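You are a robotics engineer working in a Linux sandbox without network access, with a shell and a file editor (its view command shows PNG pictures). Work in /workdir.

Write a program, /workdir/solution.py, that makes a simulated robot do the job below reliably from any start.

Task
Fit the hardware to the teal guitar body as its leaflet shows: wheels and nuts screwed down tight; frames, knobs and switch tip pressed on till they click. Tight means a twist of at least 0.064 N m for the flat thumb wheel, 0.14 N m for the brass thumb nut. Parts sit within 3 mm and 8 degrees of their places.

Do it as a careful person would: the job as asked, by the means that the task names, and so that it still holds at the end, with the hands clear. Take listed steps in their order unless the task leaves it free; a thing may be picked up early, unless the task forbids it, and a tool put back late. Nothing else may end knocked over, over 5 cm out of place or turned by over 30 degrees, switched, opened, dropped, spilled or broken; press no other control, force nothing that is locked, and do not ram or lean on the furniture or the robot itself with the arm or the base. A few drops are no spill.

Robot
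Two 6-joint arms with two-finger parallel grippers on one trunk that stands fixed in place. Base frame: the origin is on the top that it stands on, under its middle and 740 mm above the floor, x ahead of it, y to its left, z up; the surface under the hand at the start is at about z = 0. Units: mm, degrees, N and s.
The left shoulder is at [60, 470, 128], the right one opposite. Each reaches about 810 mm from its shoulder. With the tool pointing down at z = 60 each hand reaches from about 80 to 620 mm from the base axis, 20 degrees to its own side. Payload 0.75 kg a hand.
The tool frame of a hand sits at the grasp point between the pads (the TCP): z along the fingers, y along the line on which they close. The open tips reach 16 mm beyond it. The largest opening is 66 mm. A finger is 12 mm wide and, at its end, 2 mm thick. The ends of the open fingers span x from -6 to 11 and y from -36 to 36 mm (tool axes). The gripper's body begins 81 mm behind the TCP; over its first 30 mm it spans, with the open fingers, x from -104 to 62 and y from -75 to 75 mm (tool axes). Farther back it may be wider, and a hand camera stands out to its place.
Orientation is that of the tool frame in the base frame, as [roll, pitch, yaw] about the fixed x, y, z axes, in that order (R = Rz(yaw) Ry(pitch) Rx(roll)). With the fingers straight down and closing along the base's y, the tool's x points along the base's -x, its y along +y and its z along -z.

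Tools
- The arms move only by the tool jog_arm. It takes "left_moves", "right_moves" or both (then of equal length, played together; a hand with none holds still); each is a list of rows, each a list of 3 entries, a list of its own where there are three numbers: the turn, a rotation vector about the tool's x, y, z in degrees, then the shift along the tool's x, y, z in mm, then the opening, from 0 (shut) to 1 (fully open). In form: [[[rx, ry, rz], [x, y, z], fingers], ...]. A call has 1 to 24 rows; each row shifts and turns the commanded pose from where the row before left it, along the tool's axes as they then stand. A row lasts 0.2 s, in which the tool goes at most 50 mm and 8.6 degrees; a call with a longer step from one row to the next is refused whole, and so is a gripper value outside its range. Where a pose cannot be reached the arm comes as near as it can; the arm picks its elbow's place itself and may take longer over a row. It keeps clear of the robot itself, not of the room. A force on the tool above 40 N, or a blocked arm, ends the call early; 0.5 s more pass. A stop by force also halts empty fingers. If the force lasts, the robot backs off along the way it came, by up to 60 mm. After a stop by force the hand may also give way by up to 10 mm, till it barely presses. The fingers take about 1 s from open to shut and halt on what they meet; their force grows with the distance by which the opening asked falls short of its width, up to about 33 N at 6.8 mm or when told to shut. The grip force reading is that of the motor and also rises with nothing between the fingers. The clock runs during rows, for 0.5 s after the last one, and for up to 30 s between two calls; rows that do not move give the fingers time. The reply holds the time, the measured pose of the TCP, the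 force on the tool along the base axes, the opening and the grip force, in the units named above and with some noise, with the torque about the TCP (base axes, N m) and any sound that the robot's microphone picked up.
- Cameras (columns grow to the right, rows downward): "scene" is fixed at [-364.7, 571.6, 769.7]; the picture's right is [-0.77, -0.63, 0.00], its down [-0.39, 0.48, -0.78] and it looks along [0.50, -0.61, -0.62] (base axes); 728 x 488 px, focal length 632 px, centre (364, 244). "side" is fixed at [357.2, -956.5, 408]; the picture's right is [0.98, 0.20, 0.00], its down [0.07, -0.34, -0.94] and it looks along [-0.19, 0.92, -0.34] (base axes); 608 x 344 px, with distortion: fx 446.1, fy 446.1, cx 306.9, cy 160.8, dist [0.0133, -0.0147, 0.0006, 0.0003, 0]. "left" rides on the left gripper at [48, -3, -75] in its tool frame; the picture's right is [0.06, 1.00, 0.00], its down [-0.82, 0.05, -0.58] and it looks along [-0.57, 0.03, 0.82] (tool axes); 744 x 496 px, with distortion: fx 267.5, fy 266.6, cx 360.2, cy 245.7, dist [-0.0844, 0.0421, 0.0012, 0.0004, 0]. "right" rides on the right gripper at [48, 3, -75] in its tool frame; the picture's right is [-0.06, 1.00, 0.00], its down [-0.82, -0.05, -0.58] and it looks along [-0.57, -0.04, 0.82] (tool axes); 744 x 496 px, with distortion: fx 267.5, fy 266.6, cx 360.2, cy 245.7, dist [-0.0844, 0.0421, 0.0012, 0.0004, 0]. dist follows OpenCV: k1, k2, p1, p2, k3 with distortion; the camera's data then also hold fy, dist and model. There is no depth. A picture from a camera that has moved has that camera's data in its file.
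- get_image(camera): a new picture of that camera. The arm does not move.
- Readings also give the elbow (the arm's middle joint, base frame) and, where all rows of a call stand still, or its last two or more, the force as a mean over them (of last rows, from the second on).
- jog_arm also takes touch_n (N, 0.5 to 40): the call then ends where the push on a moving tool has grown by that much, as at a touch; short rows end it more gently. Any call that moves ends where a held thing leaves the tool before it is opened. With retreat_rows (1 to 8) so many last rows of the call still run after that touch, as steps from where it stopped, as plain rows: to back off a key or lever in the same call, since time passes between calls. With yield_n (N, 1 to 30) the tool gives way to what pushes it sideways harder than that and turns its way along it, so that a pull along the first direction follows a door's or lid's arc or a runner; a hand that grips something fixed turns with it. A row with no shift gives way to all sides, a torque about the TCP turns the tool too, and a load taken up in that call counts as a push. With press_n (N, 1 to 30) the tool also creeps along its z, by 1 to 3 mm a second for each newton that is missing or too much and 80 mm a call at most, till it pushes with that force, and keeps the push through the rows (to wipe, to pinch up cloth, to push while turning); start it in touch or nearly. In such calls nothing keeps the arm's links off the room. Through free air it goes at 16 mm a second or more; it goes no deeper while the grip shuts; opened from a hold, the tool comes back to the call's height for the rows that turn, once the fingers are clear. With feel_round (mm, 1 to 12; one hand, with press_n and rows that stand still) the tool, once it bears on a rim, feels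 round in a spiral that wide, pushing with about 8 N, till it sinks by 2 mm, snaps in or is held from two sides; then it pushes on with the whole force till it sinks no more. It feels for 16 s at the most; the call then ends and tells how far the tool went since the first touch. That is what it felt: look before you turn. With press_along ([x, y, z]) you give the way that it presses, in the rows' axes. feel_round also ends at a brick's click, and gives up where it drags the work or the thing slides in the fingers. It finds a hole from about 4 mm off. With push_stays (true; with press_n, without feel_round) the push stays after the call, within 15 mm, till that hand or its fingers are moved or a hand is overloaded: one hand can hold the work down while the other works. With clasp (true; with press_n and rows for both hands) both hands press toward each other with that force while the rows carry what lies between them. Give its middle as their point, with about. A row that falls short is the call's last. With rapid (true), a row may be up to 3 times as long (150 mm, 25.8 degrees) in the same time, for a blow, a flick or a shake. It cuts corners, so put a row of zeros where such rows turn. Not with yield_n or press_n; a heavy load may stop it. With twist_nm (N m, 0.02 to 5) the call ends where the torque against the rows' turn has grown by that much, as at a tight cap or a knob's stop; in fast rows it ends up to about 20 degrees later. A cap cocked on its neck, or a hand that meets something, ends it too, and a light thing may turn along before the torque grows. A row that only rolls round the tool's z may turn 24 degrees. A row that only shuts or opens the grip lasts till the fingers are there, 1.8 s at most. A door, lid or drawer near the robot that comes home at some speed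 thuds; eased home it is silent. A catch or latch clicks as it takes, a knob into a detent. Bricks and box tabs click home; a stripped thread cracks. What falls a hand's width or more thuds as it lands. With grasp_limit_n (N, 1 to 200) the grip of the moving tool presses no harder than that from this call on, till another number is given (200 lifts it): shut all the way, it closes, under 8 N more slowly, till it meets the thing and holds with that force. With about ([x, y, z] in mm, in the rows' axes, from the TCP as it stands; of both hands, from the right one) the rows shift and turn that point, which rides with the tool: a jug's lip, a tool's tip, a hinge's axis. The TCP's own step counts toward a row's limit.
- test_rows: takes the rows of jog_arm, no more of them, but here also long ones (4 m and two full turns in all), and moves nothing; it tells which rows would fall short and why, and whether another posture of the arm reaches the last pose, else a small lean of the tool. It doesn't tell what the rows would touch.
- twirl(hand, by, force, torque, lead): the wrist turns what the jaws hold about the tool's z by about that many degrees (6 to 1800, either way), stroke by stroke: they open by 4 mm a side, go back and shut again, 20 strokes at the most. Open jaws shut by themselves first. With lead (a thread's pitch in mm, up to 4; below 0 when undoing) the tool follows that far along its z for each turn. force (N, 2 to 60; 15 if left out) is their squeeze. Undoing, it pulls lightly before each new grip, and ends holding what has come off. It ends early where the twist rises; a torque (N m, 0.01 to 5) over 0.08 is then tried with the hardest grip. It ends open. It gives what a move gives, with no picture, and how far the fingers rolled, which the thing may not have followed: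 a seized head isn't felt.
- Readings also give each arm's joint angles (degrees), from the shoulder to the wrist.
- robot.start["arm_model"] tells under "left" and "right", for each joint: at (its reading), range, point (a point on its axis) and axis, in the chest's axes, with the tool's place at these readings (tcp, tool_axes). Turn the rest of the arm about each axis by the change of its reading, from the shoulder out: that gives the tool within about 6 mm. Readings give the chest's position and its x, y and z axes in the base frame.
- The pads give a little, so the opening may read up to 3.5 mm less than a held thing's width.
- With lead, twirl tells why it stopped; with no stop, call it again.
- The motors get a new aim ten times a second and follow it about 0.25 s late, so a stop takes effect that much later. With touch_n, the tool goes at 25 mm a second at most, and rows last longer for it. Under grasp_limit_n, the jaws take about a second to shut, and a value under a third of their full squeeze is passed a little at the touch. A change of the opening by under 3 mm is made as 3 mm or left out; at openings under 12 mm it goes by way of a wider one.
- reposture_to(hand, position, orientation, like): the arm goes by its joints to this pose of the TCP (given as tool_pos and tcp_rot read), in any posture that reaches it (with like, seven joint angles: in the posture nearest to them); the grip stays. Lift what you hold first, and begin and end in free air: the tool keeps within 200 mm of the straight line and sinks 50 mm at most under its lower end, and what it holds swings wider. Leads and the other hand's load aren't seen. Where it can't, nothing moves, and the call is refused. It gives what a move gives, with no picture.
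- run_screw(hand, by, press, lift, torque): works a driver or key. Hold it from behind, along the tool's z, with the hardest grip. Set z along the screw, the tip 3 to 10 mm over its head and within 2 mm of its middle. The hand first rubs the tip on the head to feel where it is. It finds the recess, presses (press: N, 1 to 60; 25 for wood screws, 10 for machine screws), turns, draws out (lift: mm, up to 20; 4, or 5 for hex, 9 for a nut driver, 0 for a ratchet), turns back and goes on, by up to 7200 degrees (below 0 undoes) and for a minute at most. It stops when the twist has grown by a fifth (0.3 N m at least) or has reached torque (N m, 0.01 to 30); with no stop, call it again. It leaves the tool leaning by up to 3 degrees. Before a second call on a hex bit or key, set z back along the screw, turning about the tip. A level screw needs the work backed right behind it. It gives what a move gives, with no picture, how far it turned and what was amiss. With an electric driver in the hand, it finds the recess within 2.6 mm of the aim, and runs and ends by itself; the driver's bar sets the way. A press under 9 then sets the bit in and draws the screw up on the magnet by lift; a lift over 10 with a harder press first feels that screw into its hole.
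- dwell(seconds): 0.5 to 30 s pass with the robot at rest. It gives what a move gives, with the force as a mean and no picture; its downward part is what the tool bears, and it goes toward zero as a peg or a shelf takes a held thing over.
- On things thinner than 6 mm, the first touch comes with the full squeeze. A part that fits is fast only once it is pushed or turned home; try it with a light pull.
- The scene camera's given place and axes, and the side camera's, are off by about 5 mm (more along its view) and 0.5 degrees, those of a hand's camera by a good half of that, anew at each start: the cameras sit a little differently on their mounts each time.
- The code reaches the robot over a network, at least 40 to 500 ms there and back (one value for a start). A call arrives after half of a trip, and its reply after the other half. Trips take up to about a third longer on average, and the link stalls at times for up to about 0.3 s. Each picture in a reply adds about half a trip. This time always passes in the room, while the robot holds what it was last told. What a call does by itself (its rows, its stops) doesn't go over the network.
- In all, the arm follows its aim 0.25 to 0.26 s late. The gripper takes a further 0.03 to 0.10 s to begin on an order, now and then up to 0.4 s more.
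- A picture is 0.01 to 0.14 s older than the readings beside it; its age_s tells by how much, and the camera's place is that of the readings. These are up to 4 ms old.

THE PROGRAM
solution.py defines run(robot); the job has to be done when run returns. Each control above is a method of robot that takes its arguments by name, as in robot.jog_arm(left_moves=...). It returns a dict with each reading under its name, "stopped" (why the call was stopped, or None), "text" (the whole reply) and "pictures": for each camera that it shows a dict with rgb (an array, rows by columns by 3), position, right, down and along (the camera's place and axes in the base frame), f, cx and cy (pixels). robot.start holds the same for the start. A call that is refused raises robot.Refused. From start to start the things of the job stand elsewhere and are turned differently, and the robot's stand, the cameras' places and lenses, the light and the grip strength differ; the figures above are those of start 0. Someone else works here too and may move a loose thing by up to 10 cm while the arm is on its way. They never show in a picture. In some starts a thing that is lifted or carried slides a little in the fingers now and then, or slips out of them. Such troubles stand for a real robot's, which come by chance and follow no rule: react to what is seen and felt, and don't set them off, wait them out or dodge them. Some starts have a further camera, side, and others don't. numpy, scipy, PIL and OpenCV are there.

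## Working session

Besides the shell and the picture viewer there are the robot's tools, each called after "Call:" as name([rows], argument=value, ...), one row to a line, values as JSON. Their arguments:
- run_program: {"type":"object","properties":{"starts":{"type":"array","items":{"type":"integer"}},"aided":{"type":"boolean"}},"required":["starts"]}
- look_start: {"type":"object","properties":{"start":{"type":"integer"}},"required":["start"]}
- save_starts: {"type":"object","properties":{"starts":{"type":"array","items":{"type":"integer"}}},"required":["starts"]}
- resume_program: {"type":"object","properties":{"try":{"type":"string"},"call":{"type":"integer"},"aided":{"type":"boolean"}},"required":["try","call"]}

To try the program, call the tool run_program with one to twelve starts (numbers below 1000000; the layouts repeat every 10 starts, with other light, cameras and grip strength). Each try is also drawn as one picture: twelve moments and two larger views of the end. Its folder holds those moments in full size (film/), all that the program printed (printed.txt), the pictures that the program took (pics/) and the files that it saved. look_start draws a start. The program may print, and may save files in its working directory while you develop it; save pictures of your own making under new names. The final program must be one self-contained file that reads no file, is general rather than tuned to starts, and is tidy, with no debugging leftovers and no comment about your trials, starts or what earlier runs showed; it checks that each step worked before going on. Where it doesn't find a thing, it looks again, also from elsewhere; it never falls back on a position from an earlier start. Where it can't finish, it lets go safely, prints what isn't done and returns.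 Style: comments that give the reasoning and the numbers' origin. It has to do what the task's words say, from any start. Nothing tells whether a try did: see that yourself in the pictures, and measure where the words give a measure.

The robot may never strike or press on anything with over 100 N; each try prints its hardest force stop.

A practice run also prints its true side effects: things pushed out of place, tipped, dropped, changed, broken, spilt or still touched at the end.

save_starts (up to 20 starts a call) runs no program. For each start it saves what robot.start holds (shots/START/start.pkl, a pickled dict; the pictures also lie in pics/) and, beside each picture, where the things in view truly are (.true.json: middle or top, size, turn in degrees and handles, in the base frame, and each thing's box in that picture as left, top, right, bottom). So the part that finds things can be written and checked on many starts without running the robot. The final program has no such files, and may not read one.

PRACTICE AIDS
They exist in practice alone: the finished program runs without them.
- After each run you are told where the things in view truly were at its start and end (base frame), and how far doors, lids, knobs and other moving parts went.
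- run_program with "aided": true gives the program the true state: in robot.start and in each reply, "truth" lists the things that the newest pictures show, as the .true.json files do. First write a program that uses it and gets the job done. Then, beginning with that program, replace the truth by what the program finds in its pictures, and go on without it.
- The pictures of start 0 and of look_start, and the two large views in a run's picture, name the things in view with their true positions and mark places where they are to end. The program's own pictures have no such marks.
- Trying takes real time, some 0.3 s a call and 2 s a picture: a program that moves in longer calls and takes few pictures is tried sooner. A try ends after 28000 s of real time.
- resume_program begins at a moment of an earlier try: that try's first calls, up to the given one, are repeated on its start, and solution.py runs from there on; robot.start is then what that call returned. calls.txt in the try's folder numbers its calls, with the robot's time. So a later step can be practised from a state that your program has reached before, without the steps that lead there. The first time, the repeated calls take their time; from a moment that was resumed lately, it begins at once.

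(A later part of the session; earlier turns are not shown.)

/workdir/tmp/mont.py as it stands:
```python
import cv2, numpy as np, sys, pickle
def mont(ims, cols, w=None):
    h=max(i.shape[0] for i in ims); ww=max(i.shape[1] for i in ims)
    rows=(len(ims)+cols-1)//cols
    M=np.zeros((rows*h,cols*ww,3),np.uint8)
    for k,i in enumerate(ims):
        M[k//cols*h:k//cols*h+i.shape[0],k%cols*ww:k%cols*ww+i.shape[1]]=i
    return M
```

View /workdir/tmp/a.png

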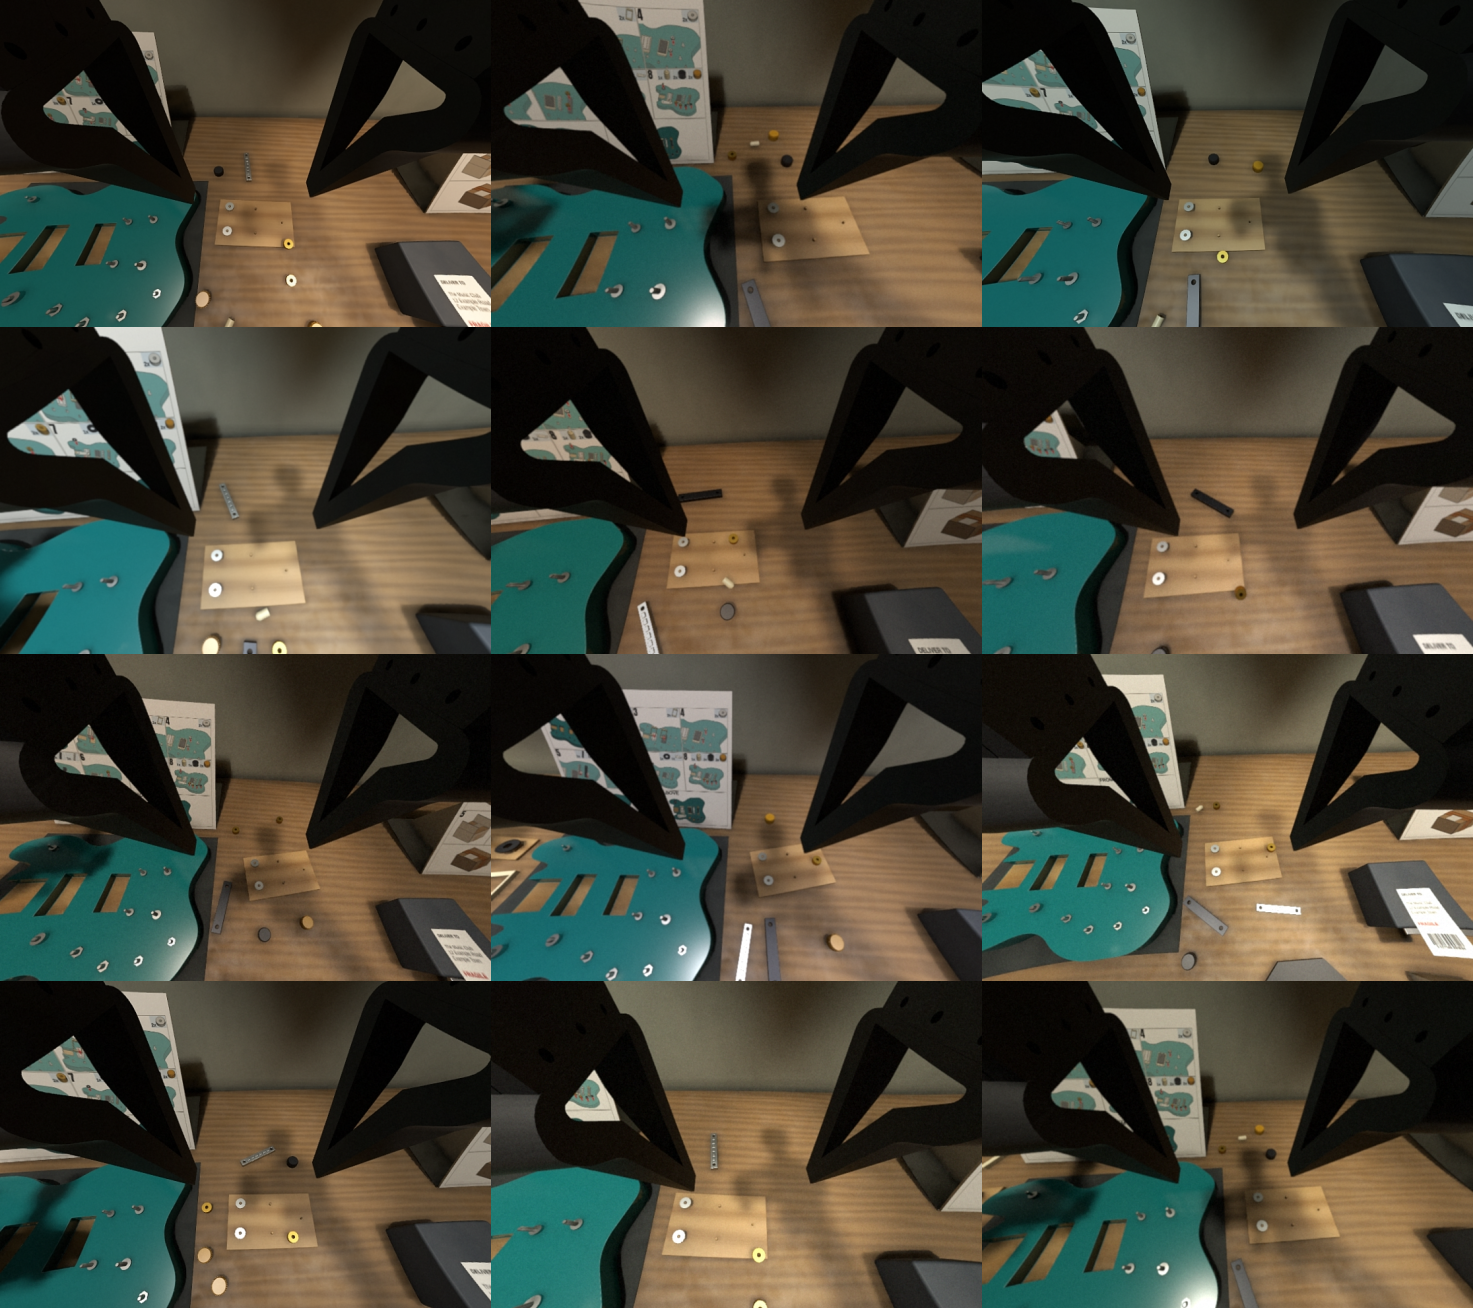

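```bash
cd /workdir; mkdir -p dev; cat > dev/kin.py <<'E'
import numpy as np, pickle, time, cv2
from scipy.spatial.transform import Rotation as Rot
np.set_printoptions(precision=2,suppress=True,linewidth=200)
def R_of(rpy): return Rot.from_euler('xyz',rpy,degrees=True).as_matrix()
def Rx(a): c,s=np.cos(a),np.sin(a); return np.array([[1,0,0],[0,c,-s],[0,s,c]])
def Ry(a): c,s=np.cos(a),np.sin(a); return np.array([[c,0,s],[0,1,0],[-s,0,c]])
def Rz(a): c,s=np.cos(a),np.sin(a); return np.array([[c,-s,0],[s,c,0],[0,0,1]])
D=np.pi/180
DOWN=np.diag([-1.,1,-1])
TOOL=np.array([[0,0,1.],[0,1,0],[-1,0,0]])
UP=(59.55,300.);FORE=300.;HAND=199.7
SH={'left':np.array([60,470,128.]),'right':np.array([60,-470,128.])}
def fk(h,q,jac=False):
    R1=Rz(q[0]);R2=R1@Ry(q[1]);e=SH[h]+R2@[UP[0],0,UP[1]]
    R3=R2@Ry(q[2]-np.pi/2);w=e+R3[:,0]*FORE
    R4=R3@Rx(q[3]);R5=R4@Ry(q[4]);R6=R5@Rx(q[5]);p=w+R6[:,0]*HAND
    if not jac: return p,R6@TOOL
    ax=[R1[:,2],R1[:,1],R1[:,1],R3[:,0],R4[:,1],R5[:,0]];pt=[SH[h],SH[h],e,w,w,w]
    return p,R6@TOOL,np.array([np.r_[np.cross(a,p-o),a] for a,o in zip(ax,pt)]).T
def ik(h,p,R):
    w=p-R[:,2]*HAND-SH[h];q1=np.arctan2(w[1],w[0]);r=np.hypot(w[0],w[1]);L=np.hypot(*UP);d=np.hypot(r,w[2])
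    if d>L+FORE-2: return None
    a=np.arccos((L*L+d*d-FORE**2)/(2*L*d));b=np.arccos((L*L+FORE**2-d*d)/(2*L*FORE));o=np.arctan2(*UP)
    q2=np.arctan2(r,w[2])-a-o;q3=np.pi-b+o
    M=(Rz(q1)@Ry(q2+q3-np.pi/2)).T@R@TOOL.T
    return np.array([q1,q2,q3,np.arctan2(M[1,0],-M[2,0]),np.arccos(np.clip(M[0,0],-1,1)),np.arctan2(M[0,1],M[0,2])])
def qread(h,r):
    a=np.array(r[h+'_joint angles'])[[0,1,3,4,5,6]]*D
    return a*([-1,1,1,-1,1,-1] if h=='left' else 1)
def pose(h,r): return np.array(r[h+'_tool_pos']),R_of(r[h+'_tcp_rot'])
class Rig:
    def __init__(s,robot):
        s.robot=robot; s.cmd={h:pose(h,robot.start) for h in SH}; s.r=robot.start; s.log=[]; s.g={'left':1,'right':1}
    def go(s,h,p,R,g=None,step=35,still=2,**k):
        if g is not None: s.g[h]=g
        g=s.g[h]
        p0,R0=s.cmd[h]; p=np.array(p,float)
        if ik(h,p,R) is None: print('unreachable',h,p); return None
        rv=Rot.from_matrix(R0.T@R).as_rotvec(degrees=True)
        n=int(max(1,np.ceil(np.linalg.norm(p-p0)/step),np.ceil(np.linalg.norm(rv)/7)))
        rows=[];Rc=R0
        for i in range(n):
            rows.append([list(rv/n),list(Rc.T@(p-p0)/n),g]); Rc=Rc@Rot.from_rotvec(rv/n,degrees=True).as_matrix()
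        rows+=[[[0,0,0],[0,0,0],g]]*still
        for i in range(0,len(rows),24):
            r=s.robot.jog_arm(**{h+'_moves':rows[i:i+24]},**k)
        s.cmd[h]=(p,R); s.r=r
        ex=[l for l in r['text'].split('\n') if not l.startswith(('left_','right_','chest','clock')) and 'joints allow' not in l]
        if ex or r['stopped']: print('GO',h,p,r['stopped'],ex)
        s.log.append(('go',h,(p,R),{k:v for k,v in r.items() if k!='pictures'}))
        return r
    def pic(s,c):
        r=s.robot.get_image(camera=c); s.log.append(('pic',c,r['pictures'][c],{k:v for k,v in s.r.items() if k!='pictures'},r.get('truth'))); return r['pictures'][c]
    def save(s): pickle.dump(s.log,open('log.pkl','wb'))
E
cat > dev/e1.py <<'E'
def run(robot):
    g=Rig(robot); rng=np.random.default_rng(0)
    g.go('left',[330,400,220],DOWN)
    h='right'
    for c in ([330,-130,120],[200,-250,100],[520,-350,100]):
        g.go(h,np.array(c)+[0,0,50],DOWN); g.go(h,c,DOWN)
        q0=ik(h,np.array(c,float),DOWN)
        for k in [1,2,3,4,5,6,7,8,7,6,5,4,3,2,1,0,-1,-2,-3,-4,-5,-6,-7,-8,-7,-6,-4,-2,0,2,4,6,6.3,6.6,6.9,7.2,7.5,7.5,7.5]:
            p,R=fk(h,q0+k*0.25*D*np.array([1,1,-1,1,1,1])); g.go(h,p,R,still=3)
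    g.save()
E
cat dev/kin.py dev/e1.py > solution.py
```

```text
(no output)
```

Call:
run_program(starts=[0])

```text
start 0: the program ran to its end; ended at 186 s after 124 calls; force stops 0; side effects: none; picture: runs/005_start0/film.png
truly, at the start (base frame, mm): silver pickup middle [85.0, 195.0, 17.0], turned 68.0 degrees; black pickup middle [299.0, 231.0, 17.0], turned -29.0 degrees; silver bridge middle [535.0, -346.0, 7.0], turned 93.0 degrees; black tailpiece middle [77.0, -309.0, 6.0], turned -106.0 degrees; black switch ring middle [432.0, 236.0, 16.0], turned -91.0 degrees; white pickguard middle [432.0, 341.0, 16.0], turned -91.0 degrees; cream pickup frame middle [195.0, 278.0, 5.0], turned -61.0 degrees; cream pickup frame middle [315.0, 328.0, 5.0], turned -68.0 degrees; flat thumb wheel middle [363.0, -298.0, 15.0], turned -94.0 degrees; brass thumb nut middle [266.0, -422.0, 6.0], turned -98.0 degrees; flat thumb wheel middle [418.0, -302.0, 15.0], turned -94.0 degrees; brass thumb nut middle [332.0, -426.0, 12.0], turned 137.0 degrees; gold guitar knob middle [191.0, -454.0, 8.0], turned -104.0 degrees; gold guitar knob middle [245.0, -258.0, 8.0], turned -179.0 degrees; black guitar knob middle [138.0, -103.0, 8.0], turned 57.0 degrees; black guitar knob middle [520.0, -270.0, 8.0], turned 73.0 degrees
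truly, at the end (base frame, mm): silver pickup middle [85.0, 195.0, 17.0], turned 68.0 degrees; black pickup middle [299.0, 231.0, 17.0], turned -29.0 degrees; silver bridge middle [535.0, -346.0, 7.0], turned 93.0 degrees; black tailpiece middle [77.0, -309.0, 6.0], turned -106.0 degrees; black switch ring middle [432.0, 236.0, 16.0], turned -91.0 degrees; white pickguard middle [432.0, 341.0, 16.0], turned -91.0 degrees; cream pickup frame middle [195.0, 278.0, 5.0], turned -61.0 degrees; cream pickup frame middle [315.0, 328.0, 5.0], turned -68.0 degrees; flat thumb wheel middle [363.0, -298.0, 15.0], turned -94.0 degrees; brass thumb nut middle [266.0, -422.0, 6.0], turned -98.0 degrees; flat thumb wheel middle [418.0, -302.0, 15.0], turned -94.0 degrees; brass thumb nut middle [332.0, -426.0, 12.0], turned 137.0 degrees; gold guitar knob middle [191.0, -454.0, 8.0], turned -104.0 degrees; gold guitar knob middle [245.0, -258.0, 8.0], turned -179.0 degrees; black guitar knob middle [138.0, -103.0, 8.0], turned 57.0 degrees; black guitar knob middle [520.0, -270.0, 8.0], turned 73.0 degrees
```

```bash
cd /workdir; cat > tmp/an1.py <<'E'
import sys; sys.path.insert(0,'dev')
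from kin import *
L=[l for l in pickle.load(open('runs/005_start0/log.pkl','rb')) if l[1]=='right']
h='right'
A=[];B=[]
for i,(_,h,(p,R),r) in enumerate(L):
    qc=ik(h,p,R); qm=ik(h,*pose(h,r)); qr=qread(h,r)
    _,_,J=fk(h,qm,True); w=np.r_[np.array(r[h+'_mean force'])/1000,r[h+'_moment']]
    tau=J.T@w
    if i==1: q0=qc
    if i<41: print(i,((qc-q0)[0]/D).round(2) if i else 0,'meas',(qm-(q0 if i else qc))/D,'tau',tau)
    A.append(qc-qm);B.append(tau)
    if i%40==0: print('   ik-read',(qm-qr)/D)
A=np.array(A);B=np.array(B)
for j in range(6):
    for s in (slice(2,41),slice(43,82),slice(84,123)):
        k=np.polyfit(A[s,j],B[s,j],1); print(j,k,'res',np.std(B[s,j]-np.polyval(k,A[s,j])).round(3),'lag',(A[s,j].min()/D).round(2),(A[s,j].max()/D).round(2))
E
python3 tmp/an1.py
```

```text
0 0 meas [-0.34  0.02  0.18 -0.07  0.51 -0.53] tau [ 0.06  0.63  2.18  0.05  1.38 -0.07]
   ik-read [ 0.01 -0.02  0.01  0.03 -0.07  0.01]
1 0.0 meas [-0.28 -0.12 -0.57 -0.1   0.49 -0.36] tau [-0.13 -1.11 -0.88 -0.07 -0.1  -0.08]
2 0.25 meas [-0.02  0.25 -0.59 -0.13  0.5   0.12] tau [-0.2  -0.65 -0.16 -0.1   0.16 -0.05]
3 0.5 meas [ 0.18  0.41 -0.6   0.13  0.67  0.34] tau [-0.12 -0.23  0.72 -0.12  0.66 -0.03]
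4 0.75 meas [ 0.47  0.45 -0.52  0.14  0.55  0.53] tau [-0.14 -0.34  0.63 -0.2   0.67 -0.1 ]
5 1.0 meas [ 0.75  0.81 -0.6   0.44  0.88  0.73] tau [-0.07  0.33  1.83 -0.14  1.13 -0.07]
6 1.25 meas [ 0.95  1.22 -1.09  0.74  1.56  0.86] tau [-0.16  0.49  2.26 -0.15  1.34 -0.07]
7 1.5 meas [ 1.19  1.31 -1.09  0.93  1.57  1.54] tau [-0.06  0.45  2.1  -0.2   1.27 -0.11]
8 1.75 meas [ 1.5   1.63 -1.33  1.13  1.75  1.9 ] tau [-0.15  0.58  2.21 -0.17  1.31 -0.08]
9 2.0 meas [ 1.77  1.62 -1.37  1.31  1.91  2.13] tau [-0.21  0.49  2.21 -0.21  1.33 -0.06]
10 1.75 meas [ 1.78  1.7  -1.5   1.31  1.97  2.14] tau [ 0.04  0.47  2.1  -0.04  1.28  0.01]
11 1.5 meas [ 1.79  1.74 -1.57  1.07  1.96  1.81] tau [0.16 0.24 1.14 0.17 0.8  0.11]
12 1.25 meas [ 1.6   1.74 -1.59  0.75  1.39  1.61] tau [ 0.31 -0.28 -1.    0.22 -0.55  0.03]
13 1.0 meas [ 1.25  1.74 -1.41  0.68  1.29  1.37] tau [ 0.16 -0.38 -1.62  0.18 -1.    0.05]
14 0.75 meas [ 1.12  1.71 -1.09  0.28  0.84  1.24] tau [ 0.28 -0.23 -1.96  0.27 -1.3   0.07]
15 0.5 meas [ 0.67  1.68 -0.98  0.35  0.83  0.87] tau [ 0.16 -0.08 -2.19  0.15 -1.54  0.04]
16 0.25 meas [ 0.61  1.6  -0.9  -0.02  0.8   0.8 ] tau [ 0.12  0.23 -1.65  0.11 -1.3   0.05]
17 0.0 meas [ 0.41  1.2  -0.5  -0.47  0.21  0.64] tau [ 0.18 -0.14 -2.32  0.16 -1.6   0.09]
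18 -0.25 meas [ 0.07  1.09 -0.42 -0.48  0.23  0.39] tau [ 0.17  0.17 -2.1   0.17 -1.63  0.07]
19 -0.5 meas [-0.24  0.59  0.28 -0.85 -0.5  -0.31] tau [ 0.07 -0.   -2.05  0.12 -1.44  0.07]
20 -0.75 meas [-0.5   0.56  0.29 -0.91 -0.41 -0.55] tau [ 0.28  0.22 -1.38  0.21 -1.19  0.09]
21 -1.0 meas [-0.71  0.2   0.58 -1.27 -0.87 -0.66] tau [ 0.18 -0.17 -2.36  0.14 -1.61  0.06]
22 -1.25 meas [-0.96  0.05  0.65 -1.49 -0.85 -0.85] tau [ 0.16  0.03 -2.19  0.17 -1.56  0.09]
23 -1.5 meas [-1.21 -0.16  0.7  -1.73 -0.88 -1.03] tau [ 0.14 -0.08 -2.16  0.1  -1.52  0.04]
24 -1.75 meas [-1.39 -0.32  0.87 -2.04 -1.   -1.12] tau [ 0.34 -0.   -2.21  0.21 -1.54  0.08]
25 -2.0 meas [-1.6  -0.83  1.57 -2.32 -1.83 -1.34] tau [ 0.21  0.05 -2.13  0.16 -1.53  0.08]
26 -1.75 meas [-1.59 -0.87  1.65 -2.14 -1.59 -1.28] tau [ 0.16  0.57 -0.33  0.05 -0.54  0.05]
27 -1.5 meas [-1.6  -0.83  1.55 -1.97 -1.26 -1.34] tau [-0.12  0.62  0.57 -0.08  0.05  0.  ]
28 -1.0 meas [-1.35 -0.84  1.19 -1.21 -0.66 -1.12] tau [-0.12  0.77  1.94 -0.1   0.98 -0.02]
29 -0.5 meas [-0.82 -0.6   0.76 -0.97 -0.28 -0.76] tau [-0.18  0.51  2.23 -0.21  1.33 -0.07]
30 0.0 meas [-0.15  0.01  0.17 -0.66  0.46 -0.08] tau [-0.24  0.48  2.25 -0.23  1.37 -0.12]
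31 0.5 meas [ 0.24  0.44 -0.14  0.04  0.62  0.23] tau [-0.11  0.58  2.3  -0.12  1.37 -0.04]
32 1.0 meas [ 0.89  1.2  -1.14  0.29  1.55  0.8 ] tau [-0.19  0.61  2.28 -0.22  1.32 -0.08]
33 1.5 meas [ 1.21  1.32 -1.18  1.05  1.5   1.44] tau [-0.08  0.33  1.73 -0.16  1.09 -0.08]
34 1.57 meas [ 1.26  1.31 -1.17  0.97  1.44  1.51] tau [-0.05  0.25  1.61 -0.2   1.   -0.13]
35 1.65 meas [ 1.47  1.44 -1.18  1.    1.46  1.71] tau [-0.22  0.18  1.58 -0.23  1.04 -0.06]
36 1.73 meas [ 1.52  1.46 -1.12  1.17  1.5   1.72] tau [-0.09  0.39  1.92 -0.15  1.13 -0.05]
37 1.8 meas [ 1.51  1.73 -1.39  1.35  1.75  1.75] tau [-0.13  0.56  2.29 -0.15  1.37 -0.06]
38 1.87 meas [ 1.55  1.75 -1.44  1.36  1.78  1.8 ] tau [-0.15  0.61  2.26 -0.22  1.34 -0.09]
39 1.87 meas [ 1.58  1.7  -1.41  1.36  1.8   1.83] tau [-0.08  0.26  1.75 -0.15  1.19 -0.08]
40 1.87 meas [ 1.6   1.73 -1.46  1.36  1.81  1.84] tau [-0.17  0.08  1.57 -0.21  1.13 -0.07]
   ik-read [ 0.04 -0.01  0.04 -0.04 -0.03  0.09]
   ik-read [ 0.01  0.05 -0.04 -0.   -0.05  0.04]
   ik-read [-0.06  0.   -0.07  0.04  0.01  0.03]
0 [-31.95   0.01] res 0.072 lag -0.41 0.35
0 [-27.17   0.  ] res 0.089 lag -0.45 0.37
0 [-29.75   0.  ] res 0.084 lag -0.41 0.34
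1 [11.42  0.28] res 0.314 lag -1.43 0.38
1 [30.06  0.21] res 0.114 lag -0.88 0.39
1 [17.46  0.42] res 0.343 lag -1.68 0.17
2 [-222.19    0.44] res 0.784 lag -0.63 0.88
2 [-213.06    0.02] res 0.505 lag -0.63 0.62
2 [-236.52    1.04] res 0.861 lag -0.42 1.05
3 [-45.78   0.32] res 0.116 lag 0.15 0.71
3 [-35.82   0.34] res 0.124 lag 0.14 1.02
3 [-41.01  -0.14] res 0.093 lag -0.5 0.19
4 [135.35   0.56] res 1.073 lag -0.75 0.22
4 [109.75   0.08] res 0.765 lag -0.31 0.25
4 [195.26   1.12] res 1.244 lag -0.75 0.15
5 [-11.16  -0.04] res 0.041 lag -0.66 0.39
5 [-8.34 -0.05] res 0.06 lag -0.99 0.14
5 [-13.21  -0.02] res 0.044 lag -0.58 0.35
```

```bash
cd /workdir; cat > tmp/an1.py <<'E'
import sys; sys.path.insert(0,'dev')
from kin import *
L=[l for l in pickle.load(open('runs/005_start0/log.pkl','rb')) if l[1]=='right']
h='right'
for i,(_,h,(p,R),r) in enumerate(L):
    qc=ik(h,p,R); qm=ik(h,*pose(h,r)); qr=qread(h,r)
    _,_,J=fk(h,qm,True); F=np.array(r[h+'_mean force'])
    if 42<=i<82: print(i,'lag',(qc-qr)/D,'q',qr/D,'dp',pose(h,r)[0]-p,'F',F,'M',r[h+'_moment'])
print(r['text'])
E
python3 tmp/an1.py | sed 's/  */ /g'
```

```text
42 lag [ 0.23 0.25 0.4 0.4 -0.14 0.13] q [ 57.3 -12.9 128.8 -0.4 63.6 57.4] dp [3.1 0.8 2.8] F [ 0.98 -0.02 2.18] M [-0.01, 0.07, 0.01]
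43 lag [0.18 0.1 0.15 0.65 0.01 0.08] q [ 57.6 -12.5 128.8 -0.4 63.7 57.7] dp [ 2.87 -0.52 0.87] F [-0.22 -2.11 0.39] M [0.04, -0.06, 0.09]
44 lag [ 0.03 0.15 -0.1 0.5 -0.04 0.03] q [ 58. -12.3 128.8 0. 64. 58. ] dp [ 1.06 -1.43 0.13] F [-1.17 -2.16 0.14] M [-0.02, -0.05, -0.04]
45 lag [ 0.28 0.4 -0.35 0.75 0.11 0.28] q [ 58. -12.3 128.8 0. 64.1 58. ] dp [ 2.36 -2.84 0.1 ] F [-0.92 -2.83 -0.58] M [0.04, -0.07, 0.07]
46 lag [ 0.23 0.25 -0.5 0.6 0.16 -0.07] q [ 58.3 -11.9 128.7 0.4 64.3 58.6] dp [ 1.47 -3.54 -1.24] F [-1.37 -3.99 -1.14] M [0.03, -0.04, 0.08]
47 lag [ 0.38 0.3 -0.55 0.55 0.11 0.08] q [ 58.4 -11.7 128.5 0.7 64.6 58.7] dp [ 1.79 -3.84 -1.08] F [-1.94 -4.28 -1.21] M [0.08, -0.06, 0.06]
48 lag [ 0.33 0.15 -0.3 0.6 -0.04 0.13] q [ 58.7 -11.3 128. 0.9 65. 58.9] dp [ 2.02 -3.63 -1.02] F [-1.67 -4.06 -0.94] M [0.06, -0.08, 0.1]
49 lag [ 0.18 0.3 -0.55 0.75 0.21 -0.02] q [ 59.1 -11.2 128. 1. 65. 59.3] dp [ 1.97 -3.82 -0.96] F [-1.53 -4.34 -1.22] M [0.05, -0.05, 0.09]
50 lag [ 0.23 0.35 -0.6 0.8 0.16 0.23] q [ 59.3 -11. 127.8 1.2 65.3 59.3] dp [ 1.92 -4.2 -1.2 ] F [-1.25 -4.47 -1.34] M [0.04, -0.05, 0.09]
51 lag [-0.02 0.1 -0.25 0.55 -0.09 -0.02] q [ 59.3 -11. 127.7 1.2 65.3 59.3] dp [ 0.57 -2.62 -0.96] F [-2.18 -3.71 -1.11] M [-0.01, -0.07, -0.02]
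52 lag [-0.27 -0.15 -0. 0.7 -0.14 -0.37] q [ 59.3 -11. 127.7 0.8 65.1 59.4] dp [ 0.92 -0.93 -0.82] F [ 0.25 0.61 -0.11] M [0.0, 0.09, 0.04]
53 lag [-0.42 -0.4 0.25 0.45 -0.19 -0.62] q [ 59.2 -11. 127.7 0.8 64.9 59.4] dp [ 0.09 0.66 -0.88] F [-0.14 1.77 0.51] M [-0.05, 0.11, -0.03]
54 lag [-0.37 -0.65 0.3 0.6 -0.04 -0.57] q [ 58.9 -11. 127.9 0.4 64.5 59.1] dp [ 0.87 0.96 -1.54] F [ 1.84 4.64 -0.39] M [-0.04, -0.09, -0.03]
55 lag [-0.12 -0.4 0.15 0.35 0.11 -0.32] q [ 58.4 -11.5 128.3 0.4 64.1 58.6] dp [ 0.96 0.46 -1.5 ] F [ 2.21 4.9 -0.08] M [0.01, 0.04, -0.06]
56 lag [-0.07 -0.55 0.2 0.5 0.16 -0.27] q [ 58.1 -11.6 128.5 0. 63.8 58.3] dp [ 1.76 0.77 -1.37] F [ 2.54 4.21 -0.07] M [-0.08, 0.08, 0.01]
57 lag [-0.22 -0.7 0.45 0.25 -0.09 -0.52] q [ 58. -11.7 128.5 0. 63.8 58.3] dp [ 1.07 1.48 -1.23] F [1.96 4.98 0.06] M [-0.02, 0.06, -0.09]
58 lag [-0.37 -0.65 0.4 0.4 -0.04 -0.37] q [ 57.9 -12. 128.8 -0.4 63.5 57.9] dp [ 0.8 1.8 -0.6] F [ 1.96 4.97 -0.2 ] M [0.0, 0.06, -0.06]
59 lag [-0.22 -0.7 0.65 0.15 -0.29 -0.22] q [ 57.5 -12.2 128.8 -0.4 63.5 57.5] dp [ 0.64 2.12 -0.47] F [ 2.24 4.97 -0.16] M [0.02, 0.07, -0.09]
60 lag [-0.17 -0.65 0.4 0.3 -0.14 -0.37] q [ 57.2 -12.5 129.3 -0.8 63.1 57.4] dp [ 0.99 0.85 -1.14] F [ 2.14 4.82 -0.03] M [0.02, 0.03, -0.1]
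61 lag [-0.32 -0.5 0.35 0.45 -0.19 -0.62] q [ 57.1 -12.9 129.6 -1.2 62.9 57.4] dp [ 0.55 1.18 -0.9 ] F [2.33 4.77 0.07] M [-0.04, 0.08, -0.05]
62 lag [-0.37 -0.65 0.4 0.6 -0.14 -0.77] q [ 56.9 -13. 129.8 -1.6 62.6 57.3] dp [ 0.92 1.51 -0.78] F [2.29 5.1 0.36] M [-0.02, 0.09, -0.07]
63 lag [-0.22 -0.7 0.55 0.35 -0.29 -0.72] q [ 56.5 -13.2 129.9 -1.6 62.5 57. ] dp [ 1. 1.55 -0.75] F [2.3 4.89 0.03] M [-0.03, 0.05, -0.11]
64 lag [-0.27 -0.65 0.5 0.4 -0.04 -0.47] q [ 56.3 -13.5 130.2 -1.9 62. 56.5] dp [ 1.1 1.8 -0.52] F [1.97 4.69 0.22] M [-0.06, 0.08, -0.09]
65 lag [-0.22 -0.9 0.65 0.15 -0.29 -0.32] q [ 56. -13.5 130.3 -1.9 62. 56.1] dp [ 1.01 2.24 -0.99] F [1.99 4.33 0.61] M [-0.05, 0.06, -0.09]
66 lag [-0.27 -0.65 0.5 0.2 -0.24 -0.57] q [ 55.8 -14. 130.7 -2.2 61.7 56.1] dp [ 0.83 1.99 -0.37] F [1.9 4.3 0.22] M [-0.03, 0.09, -0.1]
67 lag [-0.02 -0.4 0.25 0.45 0.11 -0.32] q [ 55.8 -14. 130.7 -2.2 61.6 56.1] dp [ 2.21 0.64 -0.49] F [2.25 3.45 0.27] M [-0.01, 0.07, 0.01]
68 lag [ 0.23 -0.15 -0. 0.4 0.16 -0.07] q [ 55.8 -14. 130.7 -1.9 61.8 56.1] dp [ 2.2 -1. -0.72] F [ 0.92 1.29 -0.4 ] M [-0.01, -0.06, 0.03]
69 lag [ 0.23 0.05 -0.4 0.5 -0.04 0.23] q [ 56.3 -13.7 130.6 -1.5 62.5 56.3] dp [ 1.02 -3.39 -1.78] F [-1.43 -3.81 -1.45] M [0.04, -0.08, 0.06]
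70 lag [ 0.03 0.25 -0.5 0.8 0.06 -0.37] q [ 57. -13.4 130.2 -1.3 62.9 57.4] dp [ 0.79 -3.85 -1.64] F [-1.63 -4.31 -1.32] M [0.01, -0.07, 0.08]
71 lag [-0.17 0.35 -0.5 1. 0.06 -0.37] q [ 57.7 -13. 129.7 -1. 63.4 57.9] dp [ 0.6 -3.6 -0.8] F [-1.62 -4.25 -1.18] M [0.07, -0.07, 0.11]
72 lag [ 0.23 0.15 -0.4 0.5 -0.04 -0.17] q [ 57.8 -12.3 129.1 0. 64. 58.2] dp [ 1.26 -3.43 -1.27] F [-1.74 -4.06 -1.53] M [0.03, -0.1, 0.0]
73 lag [ 0.13 0.35 -0.5 0.8 0.16 -0.17] q [ 58.4 -12. 128.7 0.2 64.3 58.7] dp [ 1.47 -3.54 -0.94] F [-1.53 -4.61 -1.26] M [0.01, -0.08, 0.1]
74 lag [ 0.13 0.05 -0.3 0.8 -0.24 0.13] q [ 58.9 -11.2 128. 0.7 65.2 58.9] dp [ 1.52 -3.83 -1.22] F [-1.92 -4.39 -1.27] M [0.02, -0.03, 0.09]
75 lag [ 0. 0.02 -0.28 0.87 -0.17 -0.1 ] q [ 59.1 -11.1 127.9 0.7 65.2 59.2] dp [ 1.66 -3.45 -1.33] F [-2.02 -4.45 -1.22] M [-0.03, -0.06, 0.09]
76 lag [-0.02 0.1 -0.25 0.95 -0.09 -0.52] q [ 59.2 -11.1 127.8 0.7 65.2 59.7] dp [ 1.39 -3.27 -1.04] F [-0.9 -2.7 -0.76] M [-0.02, -0.02, 0.1]
77 lag [ 0.05 0.17 -0.33 1.03 -0.02 -0.45] q [ 59.2 -11.1 127.8 0.7 65.2 59.7] dp [ 1.92 -3.48 -0.95] F [-0.62 -2.39 -0.55] M [-0.06, -0.01, 0.07]
78 lag [ 0.03 0.15 -0.4 0.3 -0.04 -0.17] q [ 59.3 -11. 127.8 1.5 65.3 59.5] dp [-0.34 -2.5 -1.07] F [-2.9 -3.51 -1.21] M [0.05, -0.08, 0.0]
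79 lag [ 0.1 0.22 -0.38 0.38 -0.07 -0.1 ] q [ 59.3 -11. 127.7 1.5 65.4 59.5] dp [ 0.29 -2.71 -0.98] F [-2.83 -3.8 -0.91] M [0.03, -0.07, -0.03]
80 lag [ 0.1 0.22 -0.38 0.38 -0.07 -0.1 ] q [ 59.3 -11. 127.7 1.5 65.4 59.5] dp [ 0.39 -2.51 -0.78] F [-2.21 -3.19 -0.82] M [-0.01, -0.07, -0.05]
81 lag [ 0.1 0.22 -0.28 0.38 -0.07 -0.1 ] q [ 59.3 -11. 127.6 1.5 65.4 59.5] dp [ 0.49 -2.11 -0.58] F [-2.17 -3.33 -0.89] M [-0.01, -0.09, 0.05]
clock: 186.2
left_tool_pos: [330.6, 401.0, 220.1]
left_tcp_rot: [179.8, 0.2, 180.0]
left_force: [-0.1, -0.1, 0.3]
left_mean force: [-0.03, -0.1, 0.17]
left_moment: [0.01, -0.04, 0.02]
left_width: 66.0
left_grasp_force: 0.0
left_joint angles: [14.5, -15.2, 0.0, 107.7, -0.2, 87.4, 14.4]
left_elbow: [40.0, 475.1, 433.0]
right_tool_pos: [514.9, -330.3, 93.1]
right_tcp_rot: [178.8, -2.5, 179.5]
right_force: [-3.8, -1.7, 0.5]
right_mean force: [-3.96, -1.53, 0.16]
right_moment: [-0.05, 0.02, 0.06]
right_width: 66.0
right_grasp_force: 0.1
right_joint angles: [16.3, 27.7, 0.0, 76.4, 1.9, 78.0, 16.3]
right_elbow: [245.2, -416.1, 365.9]
right joints allow a turn about the tool's z of: [150.0, -190.0]
chest position: [-0.1, -0.1, 127.9]
chest axes: [[1.0, 0.0, 0.0], [0.0, 1.0, 0.0], [0.0, 0.0, 1.0]]
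```

```bash
cd /workdir; cat > dev/e2.py <<'E'
def run(robot):
    g=Rig(robot)
    T={}
    for t in robot.start['truth']: T.setdefault(t['name'],[]).append(np.array(t['centre']))
    g.go('left',[330,400,220],DOWN); g.go('right',[330,-400,220],DOWN)
    def view(h,tgt,yaw,dist,pitch=0):
        R=Rz(yaw*D)@Ry(-pitch*D)@DOWN
        d=np.array([-.33,0,.944])
        p=np.array(tgt,float)-R@(np.array([48,0,-75])+d*dist)
        q=ik(h,p,R)
        if q is None or abs(q[5])>170*D: print('skip',h,tgt,yaw); return
        p0,R0=g.cmd[h]
        if np.linalg.norm(p-p0)>120 and max(p[2],p0[2])<110: 
            g.go(h,[p0[0],p0[1],120],R0); g.go(h,[p[0],p[1],120],R)
        g.go(h,p,R); g.pic(h)
    for h,sg in(('right',-1),('left',1)):
        g.go(h,[250,sg*330,120],Ry(25*D)@DOWN)
        for o in (1,.75,.5,.29,0): g.go(h,*g.cmd[h],g=o,still=6); g.pic(h)
        g.go(h,[250,sg*330,150],DOWN,g=1,still=6)
        if h=='right':
            V=[((340,-120,45),(0,45,90,135),230),((340,-120,45),(0,90),140),((380,-100,45),(0,90),135),((260,-80,45),(0,90,135),140),((260,-150,45),(0,90),140),((350,0,45),(0,45,90),150),((330,-40,45),(0,90),250)]
            P=[(T['flat thumb wheel'][0],(0,80)),(T['brass thumb nut'][0],(0,80)),(T['gold guitar knob'][1],(0,80)),(T['black guitar knob'][0],(0,80)),(T['silver bridge'][0],(0,60)),(T['black tailpiece'][0],(90,150)),((215,-325,5),(0,45,90))]
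        else:
            V=[((340,110,45),(0,-45,-90,-135),230),((440,140,45),(0,-45,-90),140),((350,90,45),(0,-45,-90),150),((270,110,45),(0,-90,-135),140),((350,20,45),(0,-45,-90),150),((330,40,45),(0,-90),250)]
            P=[(T[n][0],(0,-45,-90)) for n in ('silver pickup','black pickup','cream pickup frame','black switch ring','white pickguard')]
        for tgt,yaws,dist in V:
            for y in yaws: view(h,tgt,y,dist)
        for tgt,yaws in P:
            for y in yaws: view(h,tgt,y,145)
        g.go(h,g.cmd[h][0]+[0,0,100],g.cmd[h][1]); g.go(h,[330,sg*400,220],DOWN)
    g.save()
E
cat dev/kin.py dev/e2.py > solution.py
```

```text
(no output)
```

Call:
run_program(starts=[0], aided=true)

```text
start 0: the program ran to its end; ended at 291 s after 178 calls; force stops 0; side effects: none; picture: runs/006_start0/film.png
truly, at the start (base frame, mm): silver pickup middle [85.0, 195.0, 17.0], turned 68.0 degrees; black pickup middle [299.0, 231.0, 17.0], turned -29.0 degrees; silver bridge middle [535.0, -346.0, 7.0], turned 93.0 degrees; black tailpiece middle [77.0, -309.0, 6.0], turned -106.0 degrees; black switch ring middle [432.0, 236.0, 16.0], turned -91.0 degrees; white pickguard middle [432.0, 341.0, 16.0], turned -91.0 degrees; cream pickup frame middle [195.0, 278.0, 5.0], turned -61.0 degrees; cream pickup frame middle [315.0, 328.0, 5.0], turned -68.0 degrees; flat thumb wheel middle [363.0, -298.0, 15.0], turned -94.0 degrees; brass thumb nut middle [266.0, -422.0, 6.0], turned -98.0 degrees; flat thumb wheel middle [418.0, -302.0, 15.0], turned -94.0 degrees; brass thumb nut middle [332.0, -426.0, 12.0], turned 137.0 degrees; gold guitar knob middle [191.0, -454.0, 8.0], turned -104.0 degrees; gold guitar knob middle [245.0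, -258.0, 8.0], turned -179.0 degrees; black guitar knob middle [138.0, -103.0, 8.0], turned 57.0 degrees; black guitar knob middle [520.0, -270.0, 8.0], turned 73.0 degrees
truly, at the end (base frame, mm): silver pickup middle [85.0, 195.0, 17.0], turned 68.0 degrees; black pickup middle [299.0, 231.0, 17.0], turned -29.0 degrees; silver bridge middle [535.0, -346.0, 7.0], turned 93.0 degrees; black tailpiece middle [77.0, -309.0, 6.0], turned -106.0 degrees; black switch ring middle [432.0, 236.0, 16.0], turned -91.0 degrees; white pickguard middle [432.0, 341.0, 16.0], turned -91.0 degrees; cream pickup frame middle [195.0, 278.0, 5.0], turned -61.0 degrees; cream pickup frame middle [315.0, 328.0, 5.0], turned -68.0 degrees; flat thumb wheel middle [363.0, -298.0, 15.0], turned -94.0 degrees; brass thumb nut middle [266.0, -422.0, 6.0], turned -98.0 degrees; flat thumb wheel middle [418.0, -302.0, 15.0], turned -94.0 degrees; brass thumb nut middle [332.0, -426.0, 12.0], turned 137.0 degrees; gold guitar knob middle [191.0, -454.0, 8.0], turned -104.0 degrees; gold guitar knob middle [245.0, -258.0, 8.0], turned -179.0 degrees; black guitar knob middle [138.0, -103.0, 8.0], turned 57.0 degrees; black guitar knob middle [520.0, -270.0, 8.0], turned 73.0 degrees
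GO right [ 138.15 -103.    120.  ] None ["right hand out of reach, approached as far as the arm can: row 12 (row 12: the arm would meet the robot's body; short by 12.0 mm and 5.0 degrees)"]
GO left [ 85.15 195.    78.88] None ["left hand out of reach, approached as far as the arm can: row 11 (row 11: the arm would meet the robot's body; short by 7.0 mm and 2.0 degrees)"]
GO left [ 85.11 194.89  78.88] None ["left hand out of reach, approached as far as the arm can: row 1 (row 1: the arm would meet the robot's body; short by 0.0 mm and 6.0 degrees)"]
GO left [ 85.   194.85  78.88] None ["left hand out of reach, approached as far as the arm can: row 1 (row 1: the arm would meet the robot's body; short by 0.0 mm and 6.0 degrees)"]
GO left [ 85.   194.85 120.  ] None ["left hand out of reach, approached as far as the arm can: row 1 (row 1: the arm would meet the robot's body; short by 20.0 mm and 0.0 degrees)"]
GO left [299.15 231.    78.88] None ["left hand out of reach, approached as far as the arm can: row 1 (row 1: the arm would meet the robot's body; short by 18.0 mm and 0.0 degrees)"]
GO left [195.15 278.    66.88] None ["left hand out of reach, approached as far as the arm can: row 2 (row 2: the arm would meet the robot's body; short by 6.0 mm and 5.0 degrees)"]
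GO left [195.   277.85  66.88] None ["left hand out of reach, approached as far as the arm can: row 3 (row 3: the arm would meet the robot's body; short by 0.0 mm and 4.0 degrees)"]
```

```bash
cd /workdir; cat > tmp/v.py <<'E'
import sys; sys.path.insert(0,'tmp'); sys.path.insert(0,'dev')
from mont import *
from kin import *
def pics(run): return [l for l in pickle.load(open(f'runs/{run}/log.pkl','rb')) if l[0]=='pic']
def gam(i,g=0.6): return (255*(i/255.)**g).astype(np.uint8)
def lab(i,t): i=np.ascontiguousarray(i); cv2.putText(i,str(t),(4,16),0,.55,(0,255,255),1); return i
E
python3 -c "
import sys; sys.path.insert(0,'tmp')
from v import *
L=pics('006_start0'); print(len(L),[l[1][0] for l in L])
f=lambda n:L[n][2]['rgb'][...,::-1]
cv2.imwrite('tmp/a.png',mont([lab(gam(f(n),.45),n) for n in (0,2,3,4)],2))
g=lambda n:lab(cv2.resize(f(n)[70:250,260:460],None,fx=1.5,fy=1.5,interpolation=cv2.INTER_CUBIC),n)
cv2.imwrite('tmp/b.png',mont([g(n) for n in range(23,38)],5))
"
```

```text
76 ['r', 'r', 'r', 'r', 'r', 'r', 'r', 'r', 'r', 'r', 'r', 'r', 'r', 'r', 'r', 'r', 'r', 'r', 'r', 'r', 'r', 'r', 'r', 'r', 'r', 'r', 'r', 'r', 'r', 'r', 'r', 'r', 'r', 'r', 'r', 'r', 'r', 'r', 'l', 'l', 'l', 'l', 'l', 'l', 'l', 'l', 'l', 'l', 'l', 'l', 'l', 'l', 'l', 'l', 'l', 'l', 'l', 'l', 'l', 'l', 'l', 'l', 'l', 'l', 'l', 'l', 'l', 'l', 'l', 'l', 'l', 'l', 'l', 'l', 'l', 'l']
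```

View /workdir/tmp/a.png

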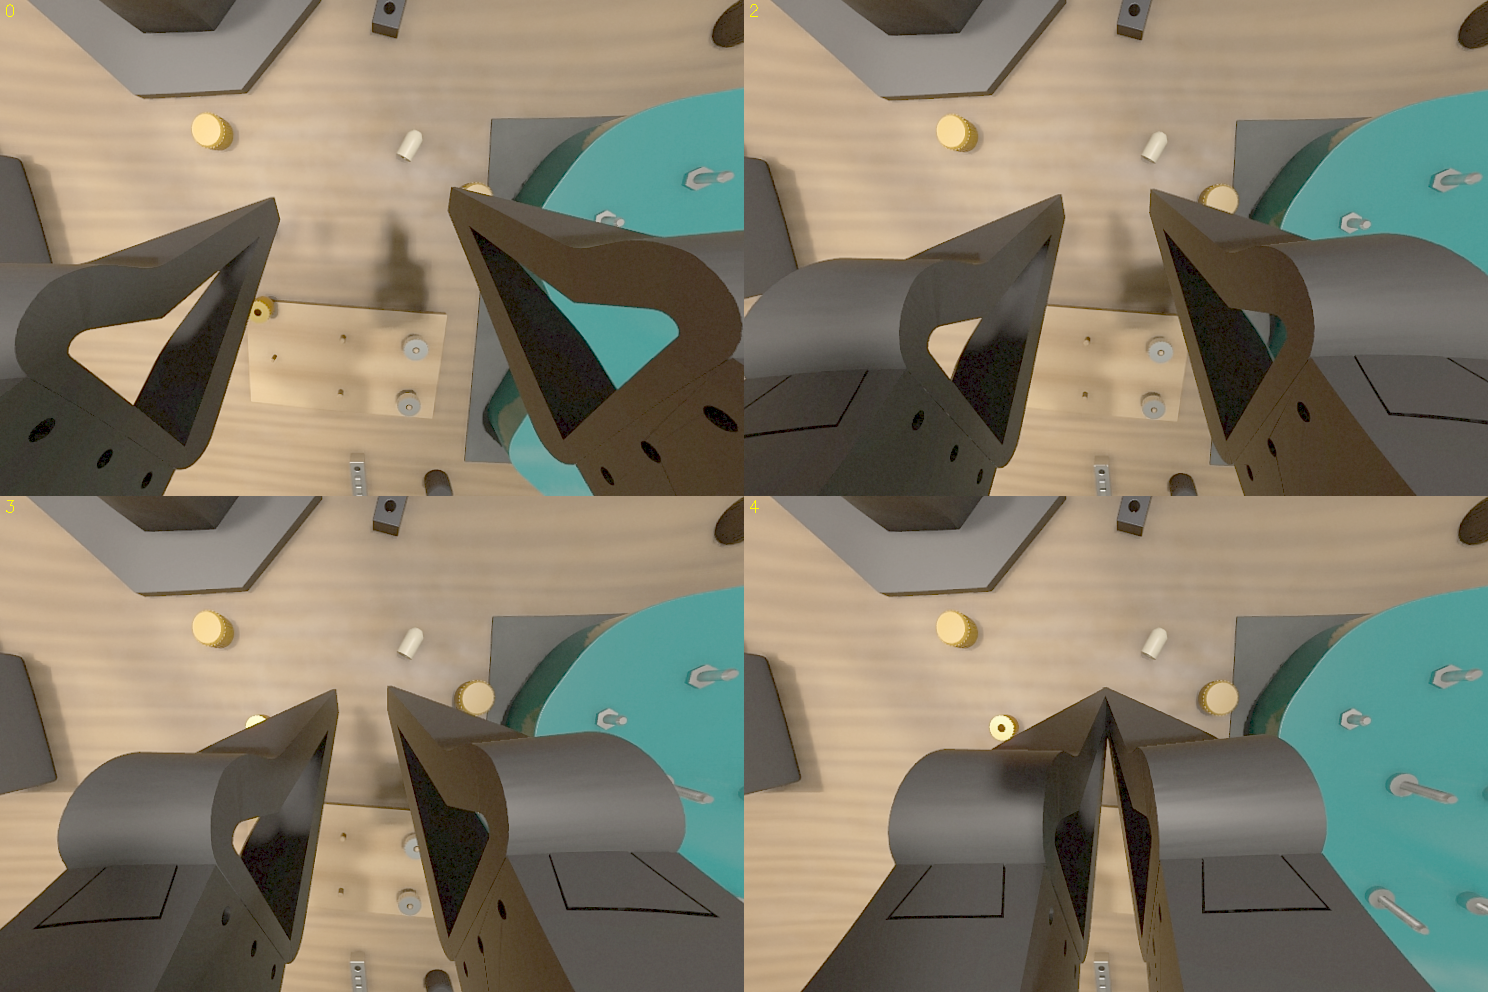

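View /workdir/tmp/b.png

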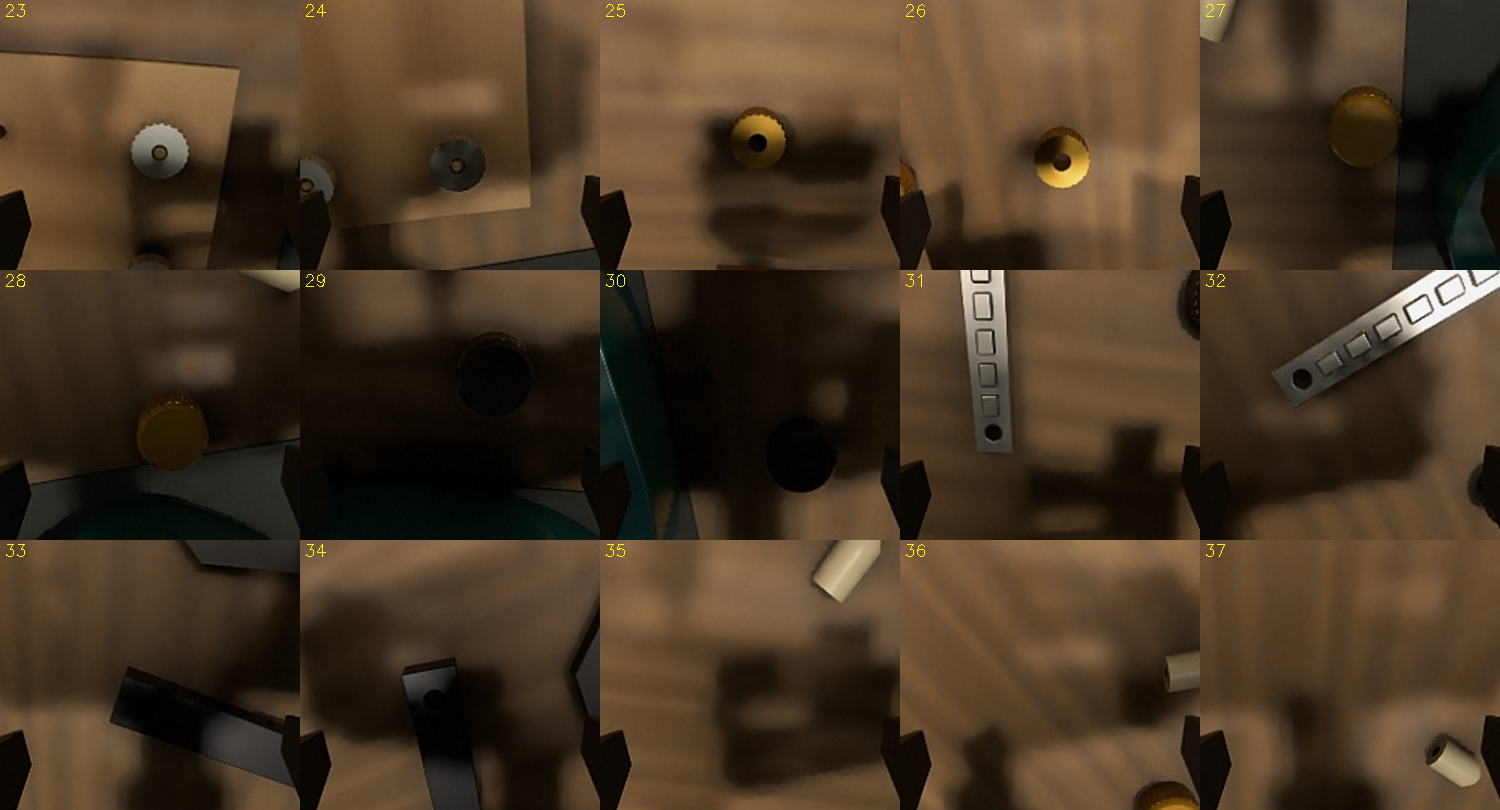

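```bash
cd /workdir; python3 -c "
import sys; sys.path.insert(0,'tmp')
from v import *
L=pics('006_start0')
f=lambda n:L[n][2]['rgb'][...,::-1]
g=lambda n:lab(gam(cv2.resize(f(n)[20:300,210:510],None,fx=1.25,fy=1.25,interpolation=cv2.INTER_CUBIC),.7),n)
cv2.imwrite('tmp/b.png',mont([g(n) for n in (61,64,65,67,68,70,71,72,73,74,75,48)],4))
cv2.imwrite('tmp/a.png',mont([lab(gam(f(n),.7),n) for n in (5,7,21,43)],2))
"
```

```text
(no output)
```

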